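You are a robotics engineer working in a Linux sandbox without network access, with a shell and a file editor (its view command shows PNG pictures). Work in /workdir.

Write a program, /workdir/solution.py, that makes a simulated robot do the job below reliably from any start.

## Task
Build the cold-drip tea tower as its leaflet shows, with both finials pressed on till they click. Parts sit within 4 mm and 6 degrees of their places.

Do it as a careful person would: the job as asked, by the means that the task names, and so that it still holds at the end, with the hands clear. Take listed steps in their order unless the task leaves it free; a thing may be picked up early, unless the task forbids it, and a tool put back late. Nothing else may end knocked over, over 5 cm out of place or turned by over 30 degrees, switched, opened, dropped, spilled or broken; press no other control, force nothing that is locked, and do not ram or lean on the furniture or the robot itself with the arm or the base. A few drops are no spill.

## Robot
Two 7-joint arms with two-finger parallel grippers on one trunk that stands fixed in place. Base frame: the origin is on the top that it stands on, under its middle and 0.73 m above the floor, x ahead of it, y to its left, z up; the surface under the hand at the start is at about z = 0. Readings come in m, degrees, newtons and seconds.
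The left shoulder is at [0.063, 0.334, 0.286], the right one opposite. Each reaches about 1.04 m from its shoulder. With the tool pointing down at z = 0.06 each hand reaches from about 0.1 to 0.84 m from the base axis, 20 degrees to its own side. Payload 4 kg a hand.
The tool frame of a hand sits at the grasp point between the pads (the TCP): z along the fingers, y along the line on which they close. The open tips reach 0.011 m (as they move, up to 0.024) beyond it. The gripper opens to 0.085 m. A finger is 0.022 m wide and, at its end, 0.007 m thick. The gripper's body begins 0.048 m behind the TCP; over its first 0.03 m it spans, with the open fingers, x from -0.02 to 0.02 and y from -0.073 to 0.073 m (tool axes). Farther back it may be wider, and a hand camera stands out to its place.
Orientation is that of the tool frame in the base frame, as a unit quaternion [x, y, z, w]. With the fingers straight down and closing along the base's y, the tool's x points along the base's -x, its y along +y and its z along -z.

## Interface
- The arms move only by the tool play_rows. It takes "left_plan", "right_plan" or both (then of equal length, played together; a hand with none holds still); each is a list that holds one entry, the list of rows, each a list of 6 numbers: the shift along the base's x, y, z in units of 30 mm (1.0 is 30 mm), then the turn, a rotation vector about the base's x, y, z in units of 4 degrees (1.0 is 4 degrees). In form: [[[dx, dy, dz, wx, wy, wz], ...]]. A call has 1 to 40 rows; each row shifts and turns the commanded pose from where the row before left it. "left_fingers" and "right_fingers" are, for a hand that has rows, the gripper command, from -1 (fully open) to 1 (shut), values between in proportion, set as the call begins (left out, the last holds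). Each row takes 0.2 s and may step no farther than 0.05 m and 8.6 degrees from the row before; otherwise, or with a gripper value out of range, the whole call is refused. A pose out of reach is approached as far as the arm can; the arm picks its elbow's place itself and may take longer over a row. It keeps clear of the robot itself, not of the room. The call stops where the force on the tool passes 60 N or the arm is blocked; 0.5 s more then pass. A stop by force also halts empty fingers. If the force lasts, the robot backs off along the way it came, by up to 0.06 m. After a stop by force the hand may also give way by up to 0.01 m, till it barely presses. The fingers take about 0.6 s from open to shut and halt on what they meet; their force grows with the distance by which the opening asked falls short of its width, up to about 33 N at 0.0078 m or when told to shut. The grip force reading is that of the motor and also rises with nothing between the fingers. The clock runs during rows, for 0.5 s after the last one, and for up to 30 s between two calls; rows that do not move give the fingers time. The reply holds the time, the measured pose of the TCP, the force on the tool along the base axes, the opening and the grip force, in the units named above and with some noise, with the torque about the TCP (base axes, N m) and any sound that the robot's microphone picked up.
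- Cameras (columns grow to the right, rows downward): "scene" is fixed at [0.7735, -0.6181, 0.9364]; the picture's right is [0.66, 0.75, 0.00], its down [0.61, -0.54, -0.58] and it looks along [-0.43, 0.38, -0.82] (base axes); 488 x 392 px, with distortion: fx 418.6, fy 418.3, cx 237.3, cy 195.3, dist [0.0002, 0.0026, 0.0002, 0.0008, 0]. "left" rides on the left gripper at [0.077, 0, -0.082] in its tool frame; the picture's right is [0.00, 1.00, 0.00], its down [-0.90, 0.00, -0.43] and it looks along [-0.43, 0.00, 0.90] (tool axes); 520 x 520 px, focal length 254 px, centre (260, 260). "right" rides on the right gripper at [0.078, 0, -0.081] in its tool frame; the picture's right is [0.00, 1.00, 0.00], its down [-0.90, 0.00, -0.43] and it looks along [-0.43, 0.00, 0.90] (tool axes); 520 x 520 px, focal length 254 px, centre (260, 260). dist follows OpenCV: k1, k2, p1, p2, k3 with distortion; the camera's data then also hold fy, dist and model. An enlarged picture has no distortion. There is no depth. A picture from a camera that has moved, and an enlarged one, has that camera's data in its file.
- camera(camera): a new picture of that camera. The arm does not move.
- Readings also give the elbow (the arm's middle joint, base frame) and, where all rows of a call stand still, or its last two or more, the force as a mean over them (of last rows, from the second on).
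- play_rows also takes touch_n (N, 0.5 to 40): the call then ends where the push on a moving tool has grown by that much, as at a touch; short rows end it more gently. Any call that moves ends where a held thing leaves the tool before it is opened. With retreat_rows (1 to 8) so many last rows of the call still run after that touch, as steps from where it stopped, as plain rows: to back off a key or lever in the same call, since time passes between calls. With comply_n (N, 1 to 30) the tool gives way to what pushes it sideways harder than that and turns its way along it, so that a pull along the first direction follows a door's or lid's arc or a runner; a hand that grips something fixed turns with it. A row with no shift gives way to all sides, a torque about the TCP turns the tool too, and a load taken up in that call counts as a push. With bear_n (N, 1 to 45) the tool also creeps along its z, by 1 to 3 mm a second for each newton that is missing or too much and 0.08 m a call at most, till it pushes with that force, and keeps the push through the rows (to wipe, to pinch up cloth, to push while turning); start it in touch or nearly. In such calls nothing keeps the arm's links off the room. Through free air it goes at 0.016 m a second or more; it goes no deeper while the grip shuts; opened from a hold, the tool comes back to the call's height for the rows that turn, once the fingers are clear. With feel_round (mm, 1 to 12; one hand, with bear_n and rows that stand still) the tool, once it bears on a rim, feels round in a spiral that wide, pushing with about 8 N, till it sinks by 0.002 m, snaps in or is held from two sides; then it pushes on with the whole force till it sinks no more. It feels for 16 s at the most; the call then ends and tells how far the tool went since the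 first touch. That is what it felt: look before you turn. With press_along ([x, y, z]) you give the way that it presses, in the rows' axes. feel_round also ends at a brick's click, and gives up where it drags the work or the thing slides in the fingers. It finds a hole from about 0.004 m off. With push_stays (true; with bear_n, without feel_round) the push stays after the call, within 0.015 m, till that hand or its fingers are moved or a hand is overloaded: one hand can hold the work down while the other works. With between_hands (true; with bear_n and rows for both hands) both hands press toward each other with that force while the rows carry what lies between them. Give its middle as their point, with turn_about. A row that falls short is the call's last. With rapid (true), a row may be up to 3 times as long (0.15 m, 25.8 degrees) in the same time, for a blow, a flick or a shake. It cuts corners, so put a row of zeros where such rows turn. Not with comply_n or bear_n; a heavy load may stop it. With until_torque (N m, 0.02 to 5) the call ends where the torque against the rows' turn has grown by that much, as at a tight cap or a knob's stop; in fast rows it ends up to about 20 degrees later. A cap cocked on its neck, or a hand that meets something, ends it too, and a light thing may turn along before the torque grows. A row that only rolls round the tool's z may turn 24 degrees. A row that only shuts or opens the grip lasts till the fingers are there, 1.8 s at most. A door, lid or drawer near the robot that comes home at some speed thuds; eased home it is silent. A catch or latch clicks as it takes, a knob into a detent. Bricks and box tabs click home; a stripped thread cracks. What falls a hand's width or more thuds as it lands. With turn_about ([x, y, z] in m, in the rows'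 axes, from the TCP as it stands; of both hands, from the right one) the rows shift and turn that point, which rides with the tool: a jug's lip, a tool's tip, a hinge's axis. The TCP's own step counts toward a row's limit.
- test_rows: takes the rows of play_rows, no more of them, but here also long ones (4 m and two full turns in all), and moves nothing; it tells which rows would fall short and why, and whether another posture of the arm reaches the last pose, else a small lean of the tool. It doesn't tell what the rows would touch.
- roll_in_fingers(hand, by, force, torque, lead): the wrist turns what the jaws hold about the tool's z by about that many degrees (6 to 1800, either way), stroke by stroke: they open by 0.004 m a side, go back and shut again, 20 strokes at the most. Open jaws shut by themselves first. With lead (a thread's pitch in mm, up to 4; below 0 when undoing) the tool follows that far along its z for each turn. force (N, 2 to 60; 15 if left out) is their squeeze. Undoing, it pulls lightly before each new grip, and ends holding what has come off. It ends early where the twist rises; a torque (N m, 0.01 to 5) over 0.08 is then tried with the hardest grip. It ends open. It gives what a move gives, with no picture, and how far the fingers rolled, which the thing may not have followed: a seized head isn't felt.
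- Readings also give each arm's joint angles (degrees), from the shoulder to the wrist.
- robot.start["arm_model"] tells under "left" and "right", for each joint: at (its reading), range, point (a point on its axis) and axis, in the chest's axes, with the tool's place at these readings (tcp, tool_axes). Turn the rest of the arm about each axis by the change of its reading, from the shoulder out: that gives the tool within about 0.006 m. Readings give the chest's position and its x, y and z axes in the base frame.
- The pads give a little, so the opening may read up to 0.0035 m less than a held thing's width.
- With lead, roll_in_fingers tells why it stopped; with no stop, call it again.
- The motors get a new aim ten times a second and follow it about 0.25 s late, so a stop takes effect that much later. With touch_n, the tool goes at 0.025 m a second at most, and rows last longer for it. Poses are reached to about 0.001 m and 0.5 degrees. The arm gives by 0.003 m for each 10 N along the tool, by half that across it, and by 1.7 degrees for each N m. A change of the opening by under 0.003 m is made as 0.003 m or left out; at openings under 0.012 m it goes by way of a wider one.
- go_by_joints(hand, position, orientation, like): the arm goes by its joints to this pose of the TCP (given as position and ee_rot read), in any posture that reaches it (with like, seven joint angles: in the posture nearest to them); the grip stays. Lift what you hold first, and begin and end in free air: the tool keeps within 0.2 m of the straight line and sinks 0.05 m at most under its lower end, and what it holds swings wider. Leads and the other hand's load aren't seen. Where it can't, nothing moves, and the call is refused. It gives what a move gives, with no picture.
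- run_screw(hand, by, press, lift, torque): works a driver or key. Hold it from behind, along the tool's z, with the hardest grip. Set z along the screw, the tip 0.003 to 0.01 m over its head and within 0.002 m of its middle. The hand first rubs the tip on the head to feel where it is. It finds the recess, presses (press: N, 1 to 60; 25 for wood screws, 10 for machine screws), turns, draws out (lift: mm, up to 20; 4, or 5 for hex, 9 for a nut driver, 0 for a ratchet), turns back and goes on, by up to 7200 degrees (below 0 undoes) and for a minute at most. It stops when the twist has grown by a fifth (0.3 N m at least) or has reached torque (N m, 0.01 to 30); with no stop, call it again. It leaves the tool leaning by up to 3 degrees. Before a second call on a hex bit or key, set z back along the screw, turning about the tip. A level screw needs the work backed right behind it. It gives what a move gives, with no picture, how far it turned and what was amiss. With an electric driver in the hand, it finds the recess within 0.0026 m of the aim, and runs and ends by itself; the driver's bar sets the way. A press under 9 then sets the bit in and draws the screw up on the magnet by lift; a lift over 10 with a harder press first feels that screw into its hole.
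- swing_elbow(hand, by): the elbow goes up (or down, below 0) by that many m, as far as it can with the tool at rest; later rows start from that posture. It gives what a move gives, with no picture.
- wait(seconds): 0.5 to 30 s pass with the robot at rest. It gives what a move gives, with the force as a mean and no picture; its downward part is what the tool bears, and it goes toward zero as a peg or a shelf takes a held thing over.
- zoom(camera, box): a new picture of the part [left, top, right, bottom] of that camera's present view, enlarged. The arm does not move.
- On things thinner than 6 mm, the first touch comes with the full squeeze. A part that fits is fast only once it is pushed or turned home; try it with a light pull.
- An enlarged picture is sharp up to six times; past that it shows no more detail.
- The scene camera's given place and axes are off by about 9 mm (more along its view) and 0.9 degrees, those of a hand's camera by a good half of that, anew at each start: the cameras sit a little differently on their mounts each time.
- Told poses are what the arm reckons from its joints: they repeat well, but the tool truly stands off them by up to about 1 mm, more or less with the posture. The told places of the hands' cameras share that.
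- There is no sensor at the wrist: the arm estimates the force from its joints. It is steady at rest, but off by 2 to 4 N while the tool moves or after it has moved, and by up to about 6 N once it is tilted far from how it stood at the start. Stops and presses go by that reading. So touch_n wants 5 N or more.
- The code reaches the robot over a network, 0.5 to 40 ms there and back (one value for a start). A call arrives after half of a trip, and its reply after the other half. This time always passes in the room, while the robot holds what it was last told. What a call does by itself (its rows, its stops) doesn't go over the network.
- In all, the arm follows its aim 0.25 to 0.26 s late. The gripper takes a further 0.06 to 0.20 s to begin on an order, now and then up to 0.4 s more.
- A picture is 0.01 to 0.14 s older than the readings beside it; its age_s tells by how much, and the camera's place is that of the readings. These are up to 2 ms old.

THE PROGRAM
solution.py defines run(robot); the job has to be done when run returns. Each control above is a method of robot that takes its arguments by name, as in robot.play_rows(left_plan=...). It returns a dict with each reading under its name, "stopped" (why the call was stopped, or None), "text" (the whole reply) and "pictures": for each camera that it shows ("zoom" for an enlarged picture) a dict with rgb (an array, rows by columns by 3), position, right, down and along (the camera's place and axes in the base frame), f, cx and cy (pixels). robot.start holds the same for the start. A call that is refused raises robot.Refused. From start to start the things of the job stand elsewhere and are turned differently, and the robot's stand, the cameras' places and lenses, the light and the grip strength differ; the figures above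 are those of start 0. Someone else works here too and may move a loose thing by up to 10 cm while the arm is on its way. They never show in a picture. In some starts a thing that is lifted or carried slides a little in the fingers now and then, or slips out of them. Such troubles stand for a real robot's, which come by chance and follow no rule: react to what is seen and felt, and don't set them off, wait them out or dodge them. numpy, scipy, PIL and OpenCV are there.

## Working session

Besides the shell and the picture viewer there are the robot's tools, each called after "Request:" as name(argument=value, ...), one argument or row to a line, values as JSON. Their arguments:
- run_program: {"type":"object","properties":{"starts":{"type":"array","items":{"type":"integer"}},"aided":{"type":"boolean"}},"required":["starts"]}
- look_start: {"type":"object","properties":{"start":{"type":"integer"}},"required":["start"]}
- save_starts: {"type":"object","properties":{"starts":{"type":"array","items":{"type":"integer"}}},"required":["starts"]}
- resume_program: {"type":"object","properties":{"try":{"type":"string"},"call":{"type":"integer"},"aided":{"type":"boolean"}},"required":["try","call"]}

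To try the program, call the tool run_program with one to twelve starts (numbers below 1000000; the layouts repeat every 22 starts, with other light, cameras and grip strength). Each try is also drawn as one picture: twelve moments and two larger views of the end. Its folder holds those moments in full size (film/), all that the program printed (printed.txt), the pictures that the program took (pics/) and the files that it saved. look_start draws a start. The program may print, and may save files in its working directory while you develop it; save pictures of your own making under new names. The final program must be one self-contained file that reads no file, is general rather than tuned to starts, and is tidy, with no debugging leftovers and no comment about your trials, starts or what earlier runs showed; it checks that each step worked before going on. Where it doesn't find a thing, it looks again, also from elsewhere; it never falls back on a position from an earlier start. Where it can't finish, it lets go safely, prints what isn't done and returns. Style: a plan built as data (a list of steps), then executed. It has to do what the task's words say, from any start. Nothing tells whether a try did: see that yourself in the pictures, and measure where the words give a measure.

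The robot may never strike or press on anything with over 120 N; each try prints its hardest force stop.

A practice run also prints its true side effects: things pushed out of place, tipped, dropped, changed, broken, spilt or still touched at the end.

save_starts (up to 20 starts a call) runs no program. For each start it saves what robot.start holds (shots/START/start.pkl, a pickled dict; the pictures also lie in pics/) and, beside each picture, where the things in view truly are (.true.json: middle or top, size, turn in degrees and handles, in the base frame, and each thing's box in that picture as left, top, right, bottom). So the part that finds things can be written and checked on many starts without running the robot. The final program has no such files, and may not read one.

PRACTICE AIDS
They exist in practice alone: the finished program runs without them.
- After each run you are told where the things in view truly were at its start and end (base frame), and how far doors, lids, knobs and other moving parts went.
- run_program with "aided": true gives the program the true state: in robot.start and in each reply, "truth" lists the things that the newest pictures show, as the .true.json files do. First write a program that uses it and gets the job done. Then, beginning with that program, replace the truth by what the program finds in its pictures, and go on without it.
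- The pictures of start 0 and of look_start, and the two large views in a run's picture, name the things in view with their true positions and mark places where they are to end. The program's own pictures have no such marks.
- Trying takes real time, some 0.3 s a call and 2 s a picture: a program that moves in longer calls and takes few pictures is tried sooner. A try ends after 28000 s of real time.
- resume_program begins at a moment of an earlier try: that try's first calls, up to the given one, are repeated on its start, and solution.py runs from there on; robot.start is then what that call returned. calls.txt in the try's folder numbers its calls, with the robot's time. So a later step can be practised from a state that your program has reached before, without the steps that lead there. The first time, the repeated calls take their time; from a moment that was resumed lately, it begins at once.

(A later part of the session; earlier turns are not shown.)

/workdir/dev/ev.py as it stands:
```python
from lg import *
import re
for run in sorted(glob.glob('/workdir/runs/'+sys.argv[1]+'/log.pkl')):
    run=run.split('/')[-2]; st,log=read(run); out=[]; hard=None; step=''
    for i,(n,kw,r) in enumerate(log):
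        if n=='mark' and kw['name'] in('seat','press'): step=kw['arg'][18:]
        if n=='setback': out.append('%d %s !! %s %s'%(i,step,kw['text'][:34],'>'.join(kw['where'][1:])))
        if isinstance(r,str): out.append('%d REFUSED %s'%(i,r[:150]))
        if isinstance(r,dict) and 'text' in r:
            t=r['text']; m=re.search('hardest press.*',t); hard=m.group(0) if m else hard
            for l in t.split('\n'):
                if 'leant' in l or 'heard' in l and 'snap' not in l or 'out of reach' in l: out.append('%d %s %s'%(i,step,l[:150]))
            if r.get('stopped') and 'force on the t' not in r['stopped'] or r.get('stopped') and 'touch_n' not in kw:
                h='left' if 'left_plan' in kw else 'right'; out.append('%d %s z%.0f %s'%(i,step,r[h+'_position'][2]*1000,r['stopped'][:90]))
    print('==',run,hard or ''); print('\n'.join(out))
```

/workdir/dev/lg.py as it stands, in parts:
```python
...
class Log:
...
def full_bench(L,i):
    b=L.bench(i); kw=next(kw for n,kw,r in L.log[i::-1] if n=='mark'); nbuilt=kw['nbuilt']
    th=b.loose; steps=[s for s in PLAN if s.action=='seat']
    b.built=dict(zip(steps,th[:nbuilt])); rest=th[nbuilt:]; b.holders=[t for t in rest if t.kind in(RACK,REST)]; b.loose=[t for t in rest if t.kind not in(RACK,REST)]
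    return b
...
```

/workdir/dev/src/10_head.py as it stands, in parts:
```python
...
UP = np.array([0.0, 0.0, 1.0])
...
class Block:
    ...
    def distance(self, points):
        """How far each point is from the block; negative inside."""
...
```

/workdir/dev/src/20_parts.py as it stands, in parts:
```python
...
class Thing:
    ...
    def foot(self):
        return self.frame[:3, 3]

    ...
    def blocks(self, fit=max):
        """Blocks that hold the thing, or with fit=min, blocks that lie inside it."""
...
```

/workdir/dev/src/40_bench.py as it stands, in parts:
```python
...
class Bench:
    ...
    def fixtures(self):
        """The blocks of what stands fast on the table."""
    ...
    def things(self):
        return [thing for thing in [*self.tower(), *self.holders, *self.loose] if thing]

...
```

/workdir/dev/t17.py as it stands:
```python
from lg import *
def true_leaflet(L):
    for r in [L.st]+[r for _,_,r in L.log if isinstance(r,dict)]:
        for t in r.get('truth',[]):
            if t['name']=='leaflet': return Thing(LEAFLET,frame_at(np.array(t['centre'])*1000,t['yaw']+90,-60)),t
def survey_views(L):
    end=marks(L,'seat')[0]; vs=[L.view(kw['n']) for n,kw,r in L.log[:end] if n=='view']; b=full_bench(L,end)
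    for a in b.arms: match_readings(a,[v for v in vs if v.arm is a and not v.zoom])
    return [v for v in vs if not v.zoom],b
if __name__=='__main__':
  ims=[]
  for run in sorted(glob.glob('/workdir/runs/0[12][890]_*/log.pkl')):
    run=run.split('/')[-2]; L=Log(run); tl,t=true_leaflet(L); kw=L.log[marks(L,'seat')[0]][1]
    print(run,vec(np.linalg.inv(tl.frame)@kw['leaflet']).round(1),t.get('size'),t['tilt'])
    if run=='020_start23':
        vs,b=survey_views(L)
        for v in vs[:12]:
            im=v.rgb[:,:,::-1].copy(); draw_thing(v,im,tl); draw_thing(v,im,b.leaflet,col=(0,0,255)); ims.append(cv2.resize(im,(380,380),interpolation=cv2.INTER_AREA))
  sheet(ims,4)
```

```bash
cd /workdir/dev; cat src/50_view*; cat t35.py; cat lg.py
```

```text
# ---------------------------------------------------------------- pictures

class View:
    """A picture from a hand's camera, with the place of that hand."""

    def __init__(self, picture, arm):
        self.arm, self.reading = arm, arm.frame
        self.fingers = finger_blocks(arm.frame, arm.opening)
        self.load = arm.held.blocks() if arm.held else []
        self.rgb = np.asarray(picture["rgb"], np.uint8)
        self.focal, self.centre = picture["f"], np.array([picture["cx"], picture["cy"]]) - 0.5
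        self.told = np.eye(4)
        self.told[:3, :3] = Rotation.from_matrix(
            np.column_stack([picture["right"], picture["down"], picture["along"]])).as_matrix()
        self.told[:3, 3] = 1000 * np.array(picture["position"])

    @property
    def frame(self):
        return self.arm.datum @ self.told @ self.arm.mount

    @property
    def tool(self):
        return self.arm.datum @ self.told @ np.linalg.inv(self.arm.camera)

    @property
    def eye(self):
        return self.frame[:3, 3]

    def project(self, points):
        local = within(self.frame, points)
        return local[..., :2] / np.maximum(local[..., 2:], 1) * self.focal + self.centre

    def shows(self, pixels, margin=0):
        return ((pixels > margin) & (pixels < np.array(self.rgb.shape[1::-1]) - 1 - margin)).all(-1)

    def colours(self, points):
        """The picture's colours where a table of points shows."""
        pixels = self.project(points).astype(np.float32)
        return cv2.remap(self.rgb.astype(np.float32), pixels, None, cv2.INTER_LINEAR, borderMode=cv2.BORDER_REPLICATE)


# ---------------------------------------------------------------- fitting outlines to edges

PAD_WEIGHT = 20                   # the pads' edges count much, as no error of the arm enters them


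def dotted(lines, spacing):
    """Points along straight lines, and the lines' directions at them."""
    points, directions = [], []
    for a, b in lines:
        count = round(np.linalg.norm(b - a) / spacing)
        points += [a + (b - a) * (i + 0.5) / count for i in range(count)]
        directions += [unit(b - a)] * count
    return points, directions


def outline(kind, eye):
    """Points on the edges of a part as seen from the eye, and the edges' directions, in its own frame."""
    lines, spacing = [], np.clip(kind.radius / 6, 1.5, 4)
    if kind.slab:
        length, width, height = kind.slab
        corners = np.array([[length, width, 0], [-length, width, 0], [-length, -width, 0], [length, -width, 0]])
        for a, b in zip(corners, np.roll(corners, 1, 0)):
            lines += [(a, b), (a + UP * height, b + UP * height), (a, a + UP * height)]
    tiers = [(*low, *high, 0) for low, high in itertools.pairwise(kind.profile) if high[1] > low[1]]
    for r0, z0, r1, z1, x in tiers + [(r, kind.slab[2], r, top, x) for r, top, x in kind.pegs]:
        out = eye - [x, 0, z0]
        cosine = (r0 + (r1 - r0) * out[2] / (z1 - z0)) / max(np.hypot(*out[:2]), 1e-6)
        if abs(cosine) < 0.95:
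            for side in level(heading_of(out) + np.degrees(np.arccos(cosine)) * np.array([-1, 1])):
                lines.append((side * r0 + [x, 0, z0], side * r1 + [x, 0, z1]))
    points, directions = dotted(lines, spacing)
    bends = {bend: (before, after) for before, bend, after in zip(*(kind.profile[i:] for i in range(3)))}
    for ring in dict.fromkeys([*kind.rings, *bends]):
        count = max(16, round(2 * np.pi * ring[0] / spacing))
        rim, out, shown = circle(*ring, count=count), circle(1, 0, count=count), np.full(count, True)
        if ring not in kind.rings:      # a bend shows only where the surface turns from the eye
            slopes = np.diff([bends[ring][0], ring, bends[ring][1]], axis=0)
            shown = np.prod([((out * dz - UP * dr) * (eye - rim)).sum(1) for dr, dz in slopes], axis=0) < 0
        points += list(rim[shown])
        directions += list(np.cross(UP, out[shown]))
    return np.array(points), np.array(directions)


def visible_outline(thing, eye, blocks):
    """The points and directions of a thing's outline that neither it nor the blocks hide."""
    points, directions = outline(thing.kind, within(thing.frame, eye))
    points, directions = placed(thing.frame, points), directions @ thing.frame[:3, :3].T
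    hidden = points[:, 2] < -1
    for block in thing.blocks(min) if thing.kind.tint != "glass" else []:
        hidden |= block.hides(eye, points, -0.1)
    for block in blocks:
        hidden |= block.hides(eye, points, 0.6)
    return points[~hidden], directions[~hidden]


@dataclass
class Edges:
    """For points on an outline: the edges that a picture shows across it."""
    points: np.ndarray
    across: np.ndarray        # square to the outline and to the line of sight
    pixel: np.ndarray         # the size of a pixel at the point
    offsets: np.ndarray       # how far across the strongest few edges lie
    strengths: np.ndarray     # from 0 for grain to 1 for a plain edge

    @staticmethod
    def joined(parts):
        return Edges(*(np.concatenate(column) for column in zip(*(vars(part).values() for part in parts))))

    def lever(self, pivot):
        """How far each point moves across for a shift and for a turn about the pivot."""
        return np.hstack([self.across, np.radians(np.cross(self.points - pivot, self.across))])

    def match(self, moved, tolerance):
        """How well each edge meets its point, once the points have moved across by so much."""
        width = np.hypot(tolerance, 0.6 * self.pixel)[:, None]
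        return self.strengths * np.exp(-0.5 * ((self.offsets - moved[..., None]) / width) ** 2)


def find_edges(view, thing, blocks, reach):
    """Look for edges across as much of a thing's outline as shows."""
    hand = view.fingers + view.load * (thing is not view.arm.held)
    return edges_across(view, *visible_outline(thing, view.eye, blocks + hand), reach)


def pad_edges(view, reach):
    """Look for the edges of the open fingers' pads."""
    lines = [placed(view.tool, np.multiply(line, [1, side, 1])) for line in PAD_LINES for side in (-1, 1)]
    if edges := edges_across(view, *map(np.array, dotted(lines, 1.5)), reach):
        edges.strengths *= PAD_WEIGHT
    return edges


def edges_across(view, points, directions, reach, few=4):
    """The edges across an outline, up to a distance; None if too little of it is in the picture."""
    shown = view.shows(view.project(points), 3)
    if shown.sum() < 8:
        return None
    points, directions = points[shown], directions[shown]
    across = unit(np.cross(directions, points - view.eye))
    pixel = within(view.frame, points)[:, 2] / view.focal
    step = 0.6 * np.median(pixel)
    blur = max(1.7, min(reach / 12, 0.8) / step)
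    side = int(reach / step + 2 * blur + 2)
    line = points[:, None] + across[:, None] * (step * np.arange(-side, side + 1))[:, None]
    lines = [line + directions[:, None] * along * max(step, 0.25) for along in (-3, -1.5, 0, 1.5, 3)]
    colours = view.colours(np.vstack(lines)).reshape(len(lines), *line.shape).mean(0)
    slope = np.linalg.norm(gaussian_filter1d(colours, blur, axis=1, order=1, mode="nearest"), axis=2)
    left, middle, right = slope[:, :-2], slope[:, 1:-1], slope[:, 2:]
    places = np.arange(1 - side, side) + (left - right) / np.minimum(2 * (left + right - 2 * middle), -1e-9)
    grain = (0.4 + 0.008 * colours.mean(2)[:, 1:-1]) / blur * 1.5
    rival = maximum_filter1d(middle, 2 * int(3.5 * blur) + 1, axis=1) + 1e-6
    strengths = (middle > left) * (middle >= right) * middle ** 2 / (middle ** 2 + grain ** 2) * np.sqrt(middle / rival)
    best = np.argsort(-strengths, axis=1)[:, :few]
    return Edges(points, across, pixel, np.take_along_axis(np.clip(places, -side, side), best, 1) * step,
                 np.take_along_axis(strengths, best, 1))


def best_guess(edges, lever, tolerance):
    """Of many changes within their spreads, the one that brings the most points onto edges."""
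    count = lever.shape[1]
    guesses = qmc.Halton(count, seed=0).random(min(30 * 5 ** count, 2500)) * 2 - 1
    some = np.linspace(0, len(lever) - 1, min(len(lever), 300)).astype(int)
    fewer = Edges(*(column[some] for column in vars(edges).values()))
    return guesses[fewer.match(guesses @ lever[some].T, tolerance).max(2).sum(1).argmax()]


def settle(edges, lever, change, tolerances):
    """The change, in units of its own spread, that draws the points onto the edges nearest to them."""
    rows = np.arange(len(lever))
    for tolerance in tolerances:
        match = edges.match(lever @ change, tolerance)
        best = match.argmax(1)
        weights = match[rows, best] / (0.5 ** 2 + edges.pixel ** 2)
        change = np.linalg.solve((lever.T * weights) @ lever + np.eye(len(change)),
                                 (lever.T * weights) @ edges.offsets[rows, best])
    return change


def moved(frame, pivot, change):
    """The frame after a shift and a turn about the pivot, both along the base's axes."""
    return frame_at(pivot) @ nudged(np.eye(4), change) @ frame_at(-pivot) @ frame


def fit(views, things, freedoms, blocks):
    """Move things as one till their outlines meet the edges in the views; how well they then do, from 0 to 1.

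    Each row of freedoms is a shift and a turn by which the things may be off.
    """
    freedoms, kind = np.array(freedoms, float), things[0].kind
    shifts, turns = np.linalg.norm(freedoms.reshape(-1, 2, 3), axis=2).T
    size = (shifts + np.radians(turns) * max(kind.radius, kind.height / 2)).max()
    for reach in (size + 1, min(size, 3), 1.5):
        found = [find_edges(view, thing, blocks + solid_blocks(t for t in things if t is not thing), reach)
                 for thing in things for view in views]
        if not any(found):
            return 0.0
        edges, pivot = Edges.joined(filter(None, found)), things[0].middle
        lever = edges.lever(pivot) @ freedoms.T
        tolerance = max(reach / 7, 0.3)
        change = best_guess(edges, lever, tolerance) if reach > size else np.zeros(len(freedoms))
        change = settle(edges, lever, change, np.geomspace(tolerance, max(tolerance / 2, 0.25), 6))
        for thing in things:
            thing.frame = moved(thing.frame, pivot, change @ freedoms)
    return edges.match(lever @ change, 0.4).max(1).sum() / (len(lever) + 5)


def sliding(reach, turn=0):
    """The freedoms of a thing that stays on its level."""
    return [[reach, 0, 0, 0, 0, 0], [0, reach, 0, 0, 0, 0]] + [[0, 0, 0, 0, 0, turn]] * bool(turn)


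def fit_best(views, thing, tries, blocks):
    """Fit a thing from several starts (frame, freedoms, handicap) and keep the best; how well that fits."""
    results = []
    for thing.frame, freedoms, handicap in tries:
        quality = fit(views, [thing], freedoms, blocks)
        results.append((quality - handicap, quality, thing.frame))
    _, quality, thing.frame = max(results, key=lambda result: result[0])
    return quality


def fit_tumbled(views, thing, reach, blocks):
    """Fit a rod that may be at any height and have any lean; with a long reach, also farther along or end for end."""
    def freedoms(frame, reach):
        turns = [[0, 0, 0, *axis * reach * 0.7] for axis in frame[:3, :2].T]
        return sliding(reach) + [[0, 0, reach * 0.6, 0, 0, 0]] + turns

    if reach >= 8:
        ways = [thing.frame, nudged(thing.frame, np.array([0, 0, thing.kind.height, 0, 180, 0]))]
        fit_best(views, thing, [(way @ frame_at(UP * shift), freedoms(way, reach), 0.05 * bool(shift))
                                for way in ways if way[2, 2] > -0.71 for shift in (-14, 0, 14)], blocks)
    quality = fit(views, [thing], freedoms(thing.frame, min(reach, 4)), blocks)
    if thing.lying:
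        thing.frame = aimed(thing.foot, thing.axis)
    return quality


def fit_loose(views, thing, reach, blocks, others=()):
    """Fit a part that rests on the table or a holder, from its frame and from these other ones."""
    kind, frames = thing.kind, [thing.frame, *others]
    if kind in RODS and thing.tumbled:
        return fit_tumbled(views, thing, reach, blocks)
    if reach >= 8 and thing.lying:
        frames.append(moved(thing.frame, thing.middle, np.array([0, 0, 0, 0, 0, 180])))
    upright, lying = sliding(reach, reach * 0.7 * bool(kind.slab)), sliding(reach, min(70 * reach / kind.height, 16))
    tries = [(frame, upright if abs(frame[2, 2]) > 0.9 else lying, 0.08 * (frame[2, 2] < -0.9)) for frame in frames]
    return fit_best(views, thing, tries, blocks)


def fit_any_way(views, thing, reach, blocks):
    """Fit a small part in all its stances and headings, and again round the best place."""
    for spread in (reach, reach / 2):
        ways = [stood(thing.kind, stance, thing.middle, thing.heading + turn)
                for stance in thing.kind.stances for turn in range(0, 360, 30 if stance[0] % 180 else 360)]
        quality = fit_loose(views, thing, spread, blocks, ways)
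    return quality


def fit_held(view, arm):
    """Fit the part in the fingers: it is as it was gripped, unless a slide or a swing explains the view better."""
    thing, across = arm.held, view.tool[:3, 1]
    thing.frame = view.tool @ arm.grip
    pads = placed(view.tool, UP * (finger_tip(thing.kind.width) - 8))
    still, slide = [*0.5 * across, 0, 0, 0], [0, 0, 5, 0, 0, 0]
    swing = [*np.cross(np.radians(8 * across), thing.middle - pads), *8 * across]
    tries = [(thing.frame, [still], 0)]
    for drop in range(-8, min(slide_room(thing.kind), 34), 8):
        slid = frame_at(-UP * drop) @ thing.frame
        tries += [(slid, [still, slide], 0.03 + 0.002 * abs(drop)), (slid, [still, slide, swing], 0.2)]
    quality = fit_best([view], thing, tries, [])
    arm.grip = np.linalg.inv(view.tool) @ thing.frame
    return quality


def shown_share(view, thing, blocks):
    """The share of a thing's outline that the view shows."""
    points = visible_outline(thing, view.eye, blocks + view.fingers + view.load)[0]
    return view.shows(view.project(points), 3).sum() / max(len(visible_outline(thing, view.eye, [])[0]), 1)


def match_readings(arm, views):
    """Work out the lever and the fixed shift by which the camera's told place differs from the tool's."""
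    rows = np.vstack([np.hstack([view.reading[:3, :3], np.eye(3)]) for view in views] + [0.1 * np.eye(6)[3:]])
    gaps = np.concatenate([(view.told - view.reading)[:3, 3] for view in views] + [np.zeros(3)])
    arm.camera[:3, 3], shift = np.split(np.linalg.lstsq(rows, gaps, rcond=None)[0], 2)
    arm.datum = frame_at(-shift)


def calibrate(arm, views, thing, blocks):
    """Work out how the arm's camera truly sits, from views of the open fingers and of one thing.

    Returns how well the worse of the two then meets the edges, from 0 to 1.
    """
    spread, freedoms = np.diag([16, 16, 20, 0.5, 0.5, 0.5]), np.array(sliding(15, 3))

    def lever(view, edges, loose):
        own = -edges.lever(view.eye) @ np.kron(np.eye(2), view.frame[:3, :3]) @ spread
        return np.hstack([own, edges.lever(thing.middle) @ freedoms.T * loose])

    def gathered(reach, pad_reach):
        found = [(view, pad_edges(view, pad_reach), 0) for view in views if pad_reach]
        found += [(view, find_edges(view, thing, blocks, reach), 1) for view in views if reach]
        found = [each for each in found if each[1]]
        return Edges.joined(edges for _, edges, _ in found), np.vstack([lever(*each) for each in found])

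    def guess_shift(reach):
        edges, levers = gathered(0, reach)
        shift = best_guess(edges, levers[:, :3] * reach / 22, reach / 10) * reach / 22
        arm.mount = nudged(arm.mount, np.append(shift, [0, 0, 0]) @ spread)

    def draw_in(reaches, pad_reach):
        for reach in reaches:
            change = settle(*gathered(reach, pad_reach), np.zeros(9), np.geomspace(reach / 2, reach / 6, 10))
            arm.mount = nudged(arm.mount, change[:6] @ spread)
            thing.frame = moved(thing.frame, thing.middle, change[6:] @ freedoms)

    guess_shift(22)
    fit(views, [thing], freedoms, blocks)
    draw_in((14, 9, 6, 4), 0)
    guess_shift(5)
    draw_in((6, 4, 3, 2), 2)
    pads = gathered(0, 2)[0]
    pad_quality = pads.match(np.zeros(len(pads.points)), 0.4).max(1).mean() / PAD_WEIGHT
    return min(fit(views, [thing], sliding(1), blocks), pad_quality)
from lg import *
from t17 import survey_views
L=Log(sys.argv[1]); survey_views(L); ims=[]; what=sys.argv[2]
for n in map(int,sys.argv[3:]):
    v=L.view(n); im=np.clip(v.rgb[:,:,::-1]*1.2,0,255).astype('u1').copy()
    fits=[]
    for m,kw,r in L.log[n+2:]:
        if m!='fit': break
        fits.append(kw)
    tt=[t for t in v.truth if what in t['name']]
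    print(n,[(t['centre'],t['yaw'],t['tilt']) for t in tt])
    if fits:
        b=max(fits,key=lambda k:k['q']); th=Thing(KINDS[b['kinds'][0]],b['after'][0]); draw_thing(v,im,th); print('   fit',th.middle.round(1),round(heading_of(th.axis)),round(angle_between(th.axis,UP)),round(b['q'],2))
    cv2.putText(im,str(n),(5,20),0,0.7,(255,255,255),2); ims.append(cv2.resize(im,(520,520),interpolation=cv2.INTER_AREA))
sheet(ims,3)
from ov import *
KINDS={k.name:k for k in [BASE,FLASK,WALNUT,SHELF,BREW,BASKET,BRASS,FINIAL,WATER,LID,NEEDLE,RACK,REST,LEAFLET]}
def read(run):
    return pickle.load(open(glob.glob(f'/workdir/runs/{run}/log.pkl')[0],'rb'))
class Log:
    def __init__(s,run):
        s.run=run; s.st,s.log=read(run); s.arms={h:Arm(h,s.st) for h in ('left','right')}
    def state(s,i):
        """arms as after entry i"""
        for n,kw,r in s.log[i::-1]:
            if isinstance(r,dict) and 'left_position' in r:
                for a in s.arms.values(): a.held=None; a.read(r)
                return r
    def bench(s,i):
        s.state(i); b=Bench(list(s.arms.values()))
        for n,kw,r in s.log[i::-1]:
            if n=='mark':
                b.edge=kw['edge']; b.leaflet=None if kw['leaflet'] is None else Thing(LEAFLET,kw['leaflet'])
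                th=[Thing(KINDS[k],f) for k,f in kw['things']]; b.base=th[0] if th else None; b.loose=th[1:]
                for h,m in kw['mounts'].items(): s.arms[h].mount=m
                break
        return b
    def view(s,n):
        name,kw,r=s.log[n]; s.state(n); a=s.arms[kw['camera']]; info=s.log[n+1][1]; a.mount=info["mount"]; a.datum=info.get("datum",a.datum); a.camera=info.get("camera",a.camera)
        v=View(decode(r['pictures']['zoom' if name=='zoom' else kw['camera']]),a); v.n=n; v.truth=r.get('truth',[]); v.zoom=name=='zoom'
        v.held=info['held'] and Thing(KINDS[info['held'][0]],info['held'][1]); v.load=v.held.blocks() if v.held else []
        return v
    def show(s,a=0,b=None):
        for i,(n,kw,r) in list(enumerate(s.log))[a:b]:
            if n=='view': continue
            if n=='mark': print(i,'##',kw['name'],kw['arg'])
            elif n=='setback': print(i,'!!',kw)
            elif n=='fit':
                d=np.linalg.inv(kw['before'][0])@kw['after'][0]
                print(i,'   fit',kw['who'],kw['kinds'][0],len(kw['kinds']),'q %.2f'%kw['q'],(kw['after'][0]-kw['before'][0])[:3,3].round(1),vec(d)[3:].round(1))
            elif isinstance(r,str): print(i,n,'REFUSED',r[:200])
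            elif n in('camera','zoom'): print(i,n,kw['camera'],kw.get('box',''))
            else:
                h=kw.get('hand') or ('left' if 'left_plan' in kw else 'right'); s.state(i); A=s.arms[h]
                opt={k:v for k,v in kw.items() if not k.endswith('plan') and k not in('position','orientation','like','hand')}
                ex=[l for l in r['text'].split('\n') if any(w in l for w in('reach','heard','felt','sank','went','meet'))]
                print(i,n[:4],h[0],len(kw.get(h+'_plan',[[]])[0]),{k[-7:]:np.round(v,2).tolist() for k,v in opt.items()} or '','t%.0f'%r['time'],A.pose.round(1),'o%.1f'%A.opening,'f',A.force.round(0),'q3 %.0f'%A.joints[2],(r['stopped'] or '')[:50],[e[:260] for e in ex] or '')
def full_bench(L,i):
    b=L.bench(i); kw=next(kw for n,kw,r in L.log[i::-1] if n=='mark'); nbuilt=kw['nbuilt']
    th=b.loose; steps=[s for s in PLAN if s.action=='seat']
    b.built=dict(zip(steps,th[:nbuilt])); rest=th[nbuilt:]; b.holders=[t for t in rest if t.kind in(RACK,REST)]; b.loose=[t for t in rest if t.kind not in(RACK,REST)]
    return b
def marks(L,name,arg=''): return [i for i,(n,kw,r) in enumerate(L.log) if n=='mark' and kw['name']==name and arg in kw['arg']]
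if __name__=='__main__':
    L=Log(sys.argv[1]); L.show(*[int(x) for x in sys.argv[2:]])
```

```bash
cd /workdir/dev; python t35.py 026_start24 walnut 437 442 458 461 528 567; python lg.py 026_start24 405 480 | cut -c1-170
```

```text
437 [([0.685, 0.267, 0.067], 178.0, 0), ([0.38, -0.101, 0.01], -60.0, 90)]
   fit [403.1 -87.9  10. ] 30 90 0.61
442 [([0.685, 0.267, 0.067], 178.0, 0), ([0.38, -0.101, 0.01], -60.0, 90)]
   fit [403.1 -87.8  10. ] 30 90 0.62
458 [([0.685, 0.267, 0.067], 178.0, 0), ([0.259, 0.114, 0.1], -116.0, 177)]
   fit [321.6 111.   18.9] 0 0 0.56
461 [([0.685, 0.267, 0.067], 178.0, 0), ([0.259, 0.114, 0.1], -117.0, 177)]
   fit [321.5 111.   18.9] 0 0 0.57
528 [([0.685, 0.267, 0.067], 178.0, 0), ([0.26, 0.111, 0.101], 20.0, 178)]
   fit [320.5 110.3  19.5] 0 0 0.75
567 [([0.685, 0.267, 0.067], 178.0, 0), ([0.26, 0.111, 0.108], 21.0, 177)]
   fit [259.7 111.2 133.5] 12 0 0.75
406    fit fit_tumbled walnut column 1 q 0.88 [-1.2 -0.3 -0.5] [0.  0.3 0. ]
407 play l 1  t363 [618.2 270.6  45.3   7.3   0.4] o38.4 f [1. 0. 2.] q3 -8  
408 play l 1 {'fingers': 1.0} t364 [618.2 269.8  46.3   7.3   0. ] o20.0 f [ 1. -1.  2.] q3 -8  
409 play l 6  t366 [618.1 270.6  95.3   7.3   0.1] o20.0 f [0. 0. 1.] q3 -8  
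410 ## put_down 
411 play l 35  t374 [404.8 -77.6  73.7 209.8  41.1] o20.0 f [-3.  0.  2.] q3 -29  
412 go_b l 0  t376 [404.5 -77.6  73.2 209.5  41.2] o20.0 f [-1. -1.  1.] q3 -1  
413 ## lower 
414 play l 18 {'touch_n': 8} t380 [404.6 -77.9  24.9 210.   40.9] o20.0 f [-3. -1. -0.] q3 -0 stopped in row 18 (left hand): the force on the to 
415 wait r 0 {'seconds': 1} t381 [ 429.  -237.6  430.1   14.3   -0.3] o76.4 f [-1. -0. -0.] q3 1  
416 ## let_go 
417 play l 1 {'fingers': 0.11} t383 [404.7 -77.9  24.8 210.   40.9] o38.0 f [-3. -2. -1.] q3 -0  
418 play l 5  t384 [404.7 -77.2  64.6 210.   41. ] o38.0 f [-3. -2.  0.] q3 -1  
419 ## pick 
420 play l 21 {'fingers': 0.11} t390 [424.9 -66.1 160.7 210.  -41.8] o38.0 f [ 1.  1. -0.] q3 -32  
421 go_b l 0  t393 [424.8 -65.9 160.7 210.  -41.9] o38.0 f [ 1. -1.  0.] q3 -3  
422 zoom left [180, 242, 330, 392]
424    fit sight walnut column 1 q 0.53 [ 4.3 -6.7  0. ] [-0. -0.  0.]
425    fit sight walnut column 1 q 0.44 [ 1.8 -8.1  0. ] [ 0.  0. -0.]
426 ## pick 
427 play l 2 {'fingers': 0.11} t394 [428.5 -72.7 159.9 210.  -42.2] o38.0 f [1. 2. 0.] q3 -3  
428 zoom left [180, 243, 330, 393]
430    fit sight walnut column 1 q 0.68 [-1.3 -1.1  0. ] [-0.2 -0.   0. ]
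431    fit sight walnut column 1 q 0.35 [-3.2 -7.4  0. ] [ 2.4  0.  -0. ]
432 camera left 
434    fit <genexpr> water glass 1 q 0.48 [ 1.3 -2.3  0. ] [0. 0. 0.]
435    fit <genexpr> brew glass 1 q 0.47 [ 1.5 -2.6  0. ] [0. 0. 0.]
436 play l 17 {'touch_n': 8} t398 [427.  -74.6  76.7 210.1 -41.9] o38.0 f [1. 0. 2.] q3 -3  
437 zoom left [155, 210, 359, 414]
439    fit sight walnut column 1 q 0.61 [-0.4  0.3  0. ] [ 0.2  0.  -0. ]
440 play l 1  t399 [427.  -74.5  76.7 210.1 -41.9] o38.0 f [1. 0. 2.] q3 -3  
441 play l 10 {'touch_n': 8} t401 [427.1 -74.2  26.6 210.1 -41.9] o38.0 f [-0.  0.  0.] q3 -4  
442 zoom left [121, 171, 392, 442]
444    fit sight walnut column 1 q 0.62 [-0.1  0.   0. ] [-0. -0.  0.]
445 play l 1  t402 [427.1 -74.2  26.6 210.1 -41.9] o38.0 f [-0.  0.  0.] q3 -4  
446 play l 1 {'fingers': 1.0} t403 [427.  -74.4  26.3 209.8 -42.1] o20.0 f [-0.  0.  0.] q3 -4  
447 play l 5  t405 [426.  -74.4  76.8 209.8 -41.6] o20.0 f [ 0. -1. -0.] q3 -3  
448 ## line_up 
449 play l 24  t410 [274.3  73.9 208.3 225.1  47.8] o20.0 f [ 0. -2.  1.] q3 -13  
450 zoom left [120, 0, 412, 292]
452    fit sight_tower base 2 q 0.64 [-0.6 -0.9  0. ] [ 0.   0.  -0.2]
453 play l 8  t412 [224.  123.8 167.  225.3  47.7] o20.0 f [-4. -1.  2.] q3 -15  
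454 zoom left [38, 0, 316, 278]
456    fit sight_tower base 2 q 0.56 [ 0.5  0.3 -1.4] [0.  0.  0.1]
457 play l 3  t414 [248.8 100.2 153.2 225.6  48. ] o20.4 f [-5.  1.  8.] q3 -14  
458 zoom left [70, 0, 361, 291]
460    fit sight_tower base 2 q 0.56 [1.1 0.8 0.3] [ 0.   0.  -0.5]
461 zoom left [86, 99, 426, 439]
463    fit fit_held walnut column 1 q 0.35 [-0.3  0.3  0. ] [0. 0. 0.]
464    fit fit_held walnut column 1 q 0.38 [-0.2  0.2  3.7] [0. 0. 0.]
465    fit fit_held walnut column 1 q 0.44 [4.1 6.4 4.7] [-0.  -5.5 -0. ]
466    fit fit_held walnut column 1 q 0.38 [-0.4  0.4 -0.5] [0. 0. 0.]
467    fit fit_held walnut column 1 q 0.48 [-13.6 -12.7   0.7] [-0. 14.  0.]
468    fit fit_held walnut column 1 q 0.33 [-0.3  0.3  4.9] [0. 0. 0.]
469    fit fit_held walnut column 1 q 0.48 [-10.7  -9.7   8. ] [-0.  10.8  0. ]
470    fit fit_held walnut column 1 q 0.37 [-0.4  0.4 -5. ] [0. 0. 0.]
471    fit fit_held walnut column 1 q 0.37 [-8.5 -7.9  1.3] [0.  8.6 0. ]
472    fit fit_held walnut column 1 q 0.36 [-0.6  0.6 -1.9] [0. 0. 0.]
473    fit fit_held walnut column 1 q 0.40 [ 3.7  4.5 -1.3] [ 0.  -4.3  0. ]
474    fit fit_held walnut column 1 q 0.35 [-0.6  0.6  2.7] [0. 0. 0.]
475    fit fit_held walnut column 1 q 0.40 [3.5 4.6 6.7] [ 0.  -4.3 -0. ]
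476    fit line_up base 1 q 0.57 [-0.1  0.1  0. ] [ 0.  0. -0.]
477 play l 1  t415 [250.9  98.4 136.1 224.5  48. ] o20.4 f [-1. -1.  3.] q3 -13  
478 ## lower 
479 play l 11 {'touch_n': 8} t416 [250.8  98.2 135.1 224.2  47.9] o20.0 f [-1. -2.  4.] q3 -12 stopped in row 3 (left hand): the force on the too 
```

View /workdir/dev/a.png

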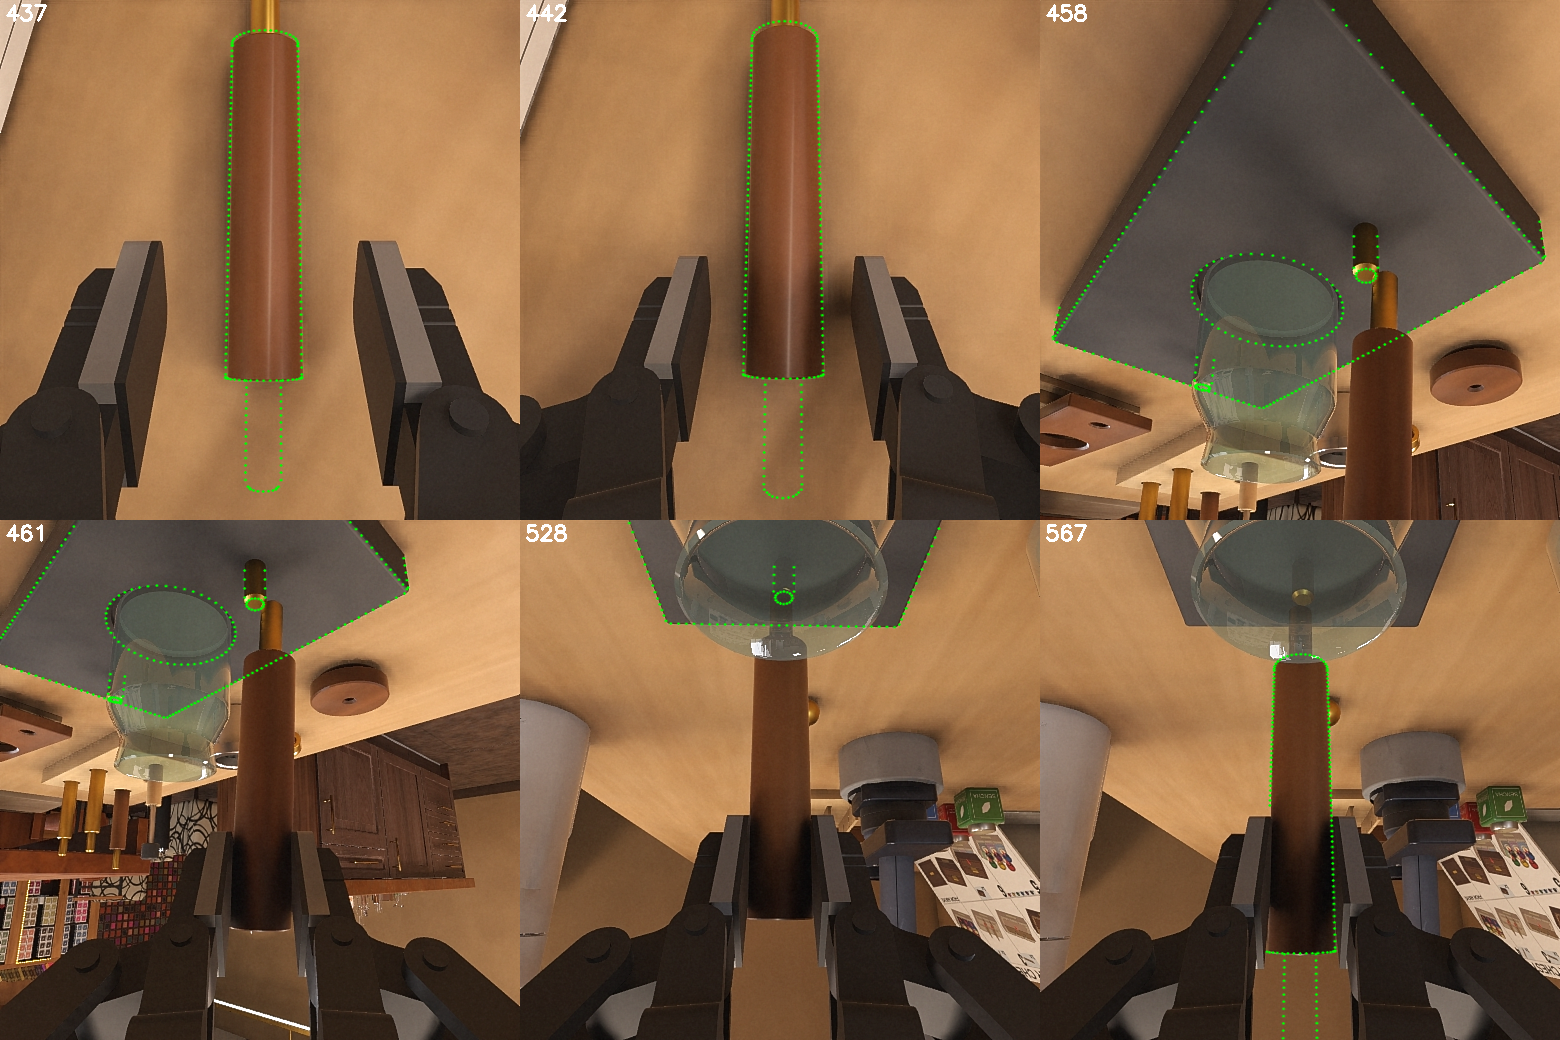

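```bash
cd /workdir/dev; python ev.py '026*' | cut -c1-220 | head -90; cat drop2_tail.py; cat rec.py tail.py | head -120
```

```text
== 026_start22 
120 flask !! the flask is not where it was fetch>_pick>pick>take_hold>sight
160 flask !! the flask is not where it was fetch>_pick>check_hold
270 walnut column (first) !! the walnut column is not where it  fetch>_pick>check_hold
390 walnut column (second) !! the walnut column is not where it  fetch>_pick>check_hold
393 walnut column (second) heard: thud, thud, thud, thud
455 walnut column (second) !! the walnut column cannot be reache fetch>shift
460 walnut column (second) !! the walnut column cannot be reache fetch>shift
465 walnut column (second) !! the walnut column cannot be reache fetch>shift
470 walnut column (second) !! the walnut column cannot be reache fetch>shift
475 walnut column (second) !! the walnut column cannot be reache fetch>shift
480 walnut column (second) !! the walnut column cannot be reache fetch>shift
485 walnut column (second) !! the walnut column cannot be reache fetch>shift
490 walnut column (second) !! the walnut column cannot be reache fetch>shift
495 walnut column (second) !! the walnut column cannot be reache fetch>shift
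500 walnut column (second) !! the walnut column cannot be reache fetch>shift
505 walnut column (second) !! the walnut column cannot be reache fetch>shift
== 026_start24 
114 flask !! the flask is not where it was fetch>_pick>pick>take_hold>sight
155 flask !! the flask is not where it was fetch>_pick>check_hold
291 walnut column (first) !! the walnut column is not where it  fetch>_pick>check_hold
333 walnut column (first) !! the walnut column is not where it  fetch>_pick>pick>take_hold>sight
545 walnut column (first) !! the left hand was held up: out of  <genexpr>>offer>slide>arrive
551 walnut column (first) !! the left hand was held up: out of  <genexpr>>offer>line_up>overlook>go>arrive
584 walnut column (first) !! the left hand was held up: out of  <genexpr>>offer>slide>arrive
590 walnut column (first) !! the left hand was held up: out of  <genexpr>>offer>line_up>overlook>go>arrive
623 walnut column (first) !! the left hand was held up: out of  <genexpr>>offer>slide>arrive
629 walnut column (first) !! the left hand was held up: out of  <genexpr>>offer>line_up>overlook>go>arrive
662 walnut column (first) !! the left hand was held up: out of  <genexpr>>offer>slide>arrive
668 walnut column (first) !! the left hand was held up: out of  <genexpr>>offer>line_up>overlook>go>arrive
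939 walnut column (first) heard: thud
962 walnut column (first) !! the walnut column is not where it  inspect
1009 walnut column (first) !! the walnut column cannot be reache fetch>shift
== 026_start26 
141 flask !! the flask is not where it was fetch>_pick>check_hold
250 walnut column (first) !! the walnut column is not where it  fetch>_pick>check_hold
370 walnut column (second) !! the walnut column is not where it  fetch>_pick>check_hold
548 brew glass !! the brew glass is not where it was fetch>_pick>check_hold
647 leaf basket !! the leaf basket is not where it wa fetch>_pick>check_hold
746 brass column (first) !! the brass column is not where it w fetch>_pick>check_hold
858 brass column (second) z159 stopped in row 8 (right hand): the held thing left the tool; the commanded pose is now the
860 brass column (second) !! the brass column is not where it w fetch>_pick>pick>rise>slide>arrive>check_hold
919 brass column (second) !! the brass column is not where it w fetch>_pick>check_hold
966 brass column (second) !! the brass column cannot be reached fetch>shift
971 brass column (second) !! the brass column cannot be reached fetch>shift
976 brass column (second) !! the brass column cannot be reached fetch>shift
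981 brass column (second) !! the brass column cannot be reached fetch>shift
986 brass column (second) !! the brass column cannot be reached fetch>shift
991 brass column (second) !! the brass column cannot be reached fetch>shift
996 brass column (second) !! the brass column cannot be reached fetch>shift
1001 brass column (second) !! the brass column cannot be reached fetch>shift
1006 brass column (second) !! the brass column cannot be reached fetch>shift
1011 brass column (second) !! the brass column cannot be reached fetch>shift
== 026_start28 
132 flask !! the flask is not where it was fetch>_pick>check_hold
241 walnut column (first) !! the walnut column is not where it  fetch>_pick>check_hold
366 walnut column (second) !! the walnut column is not where it  fetch>_pick>check_hold
542 brew glass !! the brew glass is not where it was fetch>_pick>check_hold
660 brew glass !! the brew glass cannot be seated as <genexpr>>offer>line_up
796 leaf basket !! the leaf basket is not where it wa fetch>_pick>check_hold
822 leaf basket !! the leaf basket is not where it wa fetch>_pick>pick>take_hold>sight
914 brass column (first) !! the brass column is not where it w fetch>_pick>check_hold
1032 brass column (second) !! the brass column is not where it w fetch>_pick>check_hold
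1444 finial (second) z162 stopped in row 4 (right hand): the held thing left the tool; the commanded pose is now the
1446 finial (second) !! the finial is not where it was fetch>shift>put_down>go>arrive>check_hold
1641 water glass !! the water glass is not where it wa fetch>_pick>check_hold
1788 drip needle !! the drip needle is not where it wa fetch>_pick>check_hold

# ---- dev only: let parts fall once at the end of the first lift
_pick0 = Builder.pick; _DROPPED = []
def _pick(self, arm, thing, grasp):
    ok = _pick0(self, arm, thing, grasp); n = len(self.bench.built)
    if ok and n not in _DROPPED and thing.kind not in (FINIAL, SHELF, LID):
        _DROPPED.append(n); rng = np.random.default_rng(n + int(abs(self.bench.base.foot[0]) * 10))
        self.slide(arm, shifted(pose_of(arm.aim), [*rng.normal(0, 1.0, 2), 0]))
        self.rig.fingers(arm, min(arm.opening + 7, 85)); self.rig.call('wait', seconds=1); self.rig.fingers(arm, 0)
        print('dropped', thing.kind.name); self.check_hold(arm)
    return ok
Builder.pick = _pick

import pickle as _pk, time as _tm
class _Rec:
    def __init__(s,robot): s._r=robot; s.start=robot.start; s.Refused=robot.Refused; s.log=[]; s.n=0; s.t0=_tm.time()
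    def __getattr__(s,name):
        def f(**kw):
            try: r=getattr(s._r,name)(**kw)
            except s.Refused as e:
                s.log.append((name,kw,str(e))); raise
            q=dict(r); q['pictures']={k:{**p,'rgb':cv2.imencode('.png',np.ascontiguousarray(p['rgb']))[1]} for k,p in r.get('pictures',{}).items()}
            s.log.append((name,kw,q)); return r
        return f
    def save(s): _pk.dump((s.start,s.log),open('log.pkl','wb'))

# ---- dev only
_run=run; _LOG=[]
def _wrap_fit():
    global fit
    f0=fit
    def fit(views,things,freedoms,blocks):
        b=[t.frame.copy() for t in things]; q=f0(views,things,freedoms,blocks)
        fr=sys._getframe(1)
        while fr.f_code.co_name in('fit_any_way','fit_loose','fit_best','fit_tower','<listcomp>'): fr=fr.f_back
        who=fr.f_code.co_name
        if who!='find': _R.log.append(('fit',dict(who=who,q=q,kinds=[t.kind.name for t in things],before=b,after=[t.frame.copy() for t in things],freedoms=np.array(freedoms,float),views=[v.n for v in views],blocks=[(x.frame,x.half,x.round) for x in blocks]),None))
        return q
import sys,traceback
def run(robot):
    global _R
    _R=_Rec(robot); _wrap_fit()
    p0=Rig.picture
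    def picture(s,arm,around=None,margin=0):
        v=p0(s,arm,around,margin); v.n=len(_R.log)-1
        _R.log.append(('view',dict(n=v.n,mount=arm.mount.copy(),datum=arm.datum.copy(),camera=arm.camera.copy(),held=arm.held and (arm.held.kind.name,arm.held.frame.copy())),None)); return v
    Rig.picture=picture
    def mark(name):
        m=getattr(Builder,name)
        def w(s,*a,**k):
            b=s.bench
            _R.log.append(('mark',dict(name=name,arg=str(a[0]) if a and isinstance(a[0],(Step,Exception)) else '',things=[(t.kind.name,t.frame.copy()) for t in b.things()],nbuilt=len(b.built),held=[(x.name,x.held.kind.name,x.held.frame.copy()) for x in b.arms if x.held],edge=b.edge,leaflet=b.leaflet and b.leaflet.frame,mounts={x.name:x.mount.copy() for x in b.arms}),None))
            try: return m(s,*a,**k)
            except Setback as e:
                if name in('seat','press','get_ready','recover'): _R.log.append(('setback',dict(text=str(e),where=[f'{f.name}' for f in traceback.extract_tb(e.__traceback__) if f.name!='w']),None))
                raise
        setattr(Builder,name,w)
    for n in ('get_ready','seat','press','recover','pick','line_up','let_go','shift','search','put_down','find_tower','stand_back','lower'):
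        if hasattr(Builder,n): mark(n)
    try: _run(_R)
    finally:
        _R.save(); print('t',[r['time'] for _,_,r in _R.log if isinstance(r,dict) and 'time' in r][-1],'real',round(_tm.time()-_R.t0))
```

```bash
cd /workdir/dev; cat > t37.py <<'E'
from lg import *
L=Log(sys.argv[1]); i=int(sys.argv[2]); b=full_bench(L,i)
for t in b.things(): print(t.kind.name,t.foot.round(0),round(t.heading),round(t.lean))
im=np.full((900,900,3),255,'u1'); c=np.array(eval(sys.argv[3]),float); S=2.2
g=np.mgrid[:900,:900].transpose(1,2,0).astype(float); P=np.dstack([c[0]-(g[...,0]-450)/S,c[1]-(g[...,1]-450)/S,np.zeros((900,900))])
for z,col in ((3,230),(12,200),(25,150),(60,100),(120,40)):
    for bl in b.fixtures()+[x for t in b.things() for x in t.blocks()]:
        im[bl.distance(P+UP*z)<0]=col
cv2.imwrite('a.png',im)
E
python t37.py 026_start26 966 '[498,-216]'; ls /workdir/runs/026_start26 /workdir/runs/026_start26/film | head -40
```

```text
base [ 301. -135.   -0.] 64 0
flask [ 301. -134.   16.] 64 0
walnut column [ 275. -189.   22.] 64 0
walnut column [327. -81.  22.] 64 0
shelf [ 301. -135.  117.] 63 0
brew glass [ 299. -134.  113.] 64 0
leaf basket [ 301. -135.  139.] 64 0
brass column [ 274. -189.  127.] 64 0
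column rack [ 580. -189.    0.] -230 0
shelf rest [ 394. -319.    0.] -238 0
shelf rest [ 469. -271.    0.] -238 0
lid [402.  37.   0.] 0 0
shelf [ 394. -319.   16.] -238 0
finial [516. -40.  10.] -120 86
water glass [ 113. -118.    0.] 0 0
drip needle [ 533. -133.   20.] 0 0
finial [165. 183.  10.] -65 86
brass column [ 488. -193.    8.] -34 90
/workdir/runs/026_start26:
calls.txt
film
film.png
log.pkl
pics
printed.txt
solution.py

/workdir/runs/026_start26/film:
00_0s.png
01_30s.png
02_67s.png
03_92s.png
04_122s.png
05_172s.png
06_228s.png
07_288s.png
08_362s.png
09_448s.png
10_587s.png
11_712s.png
```

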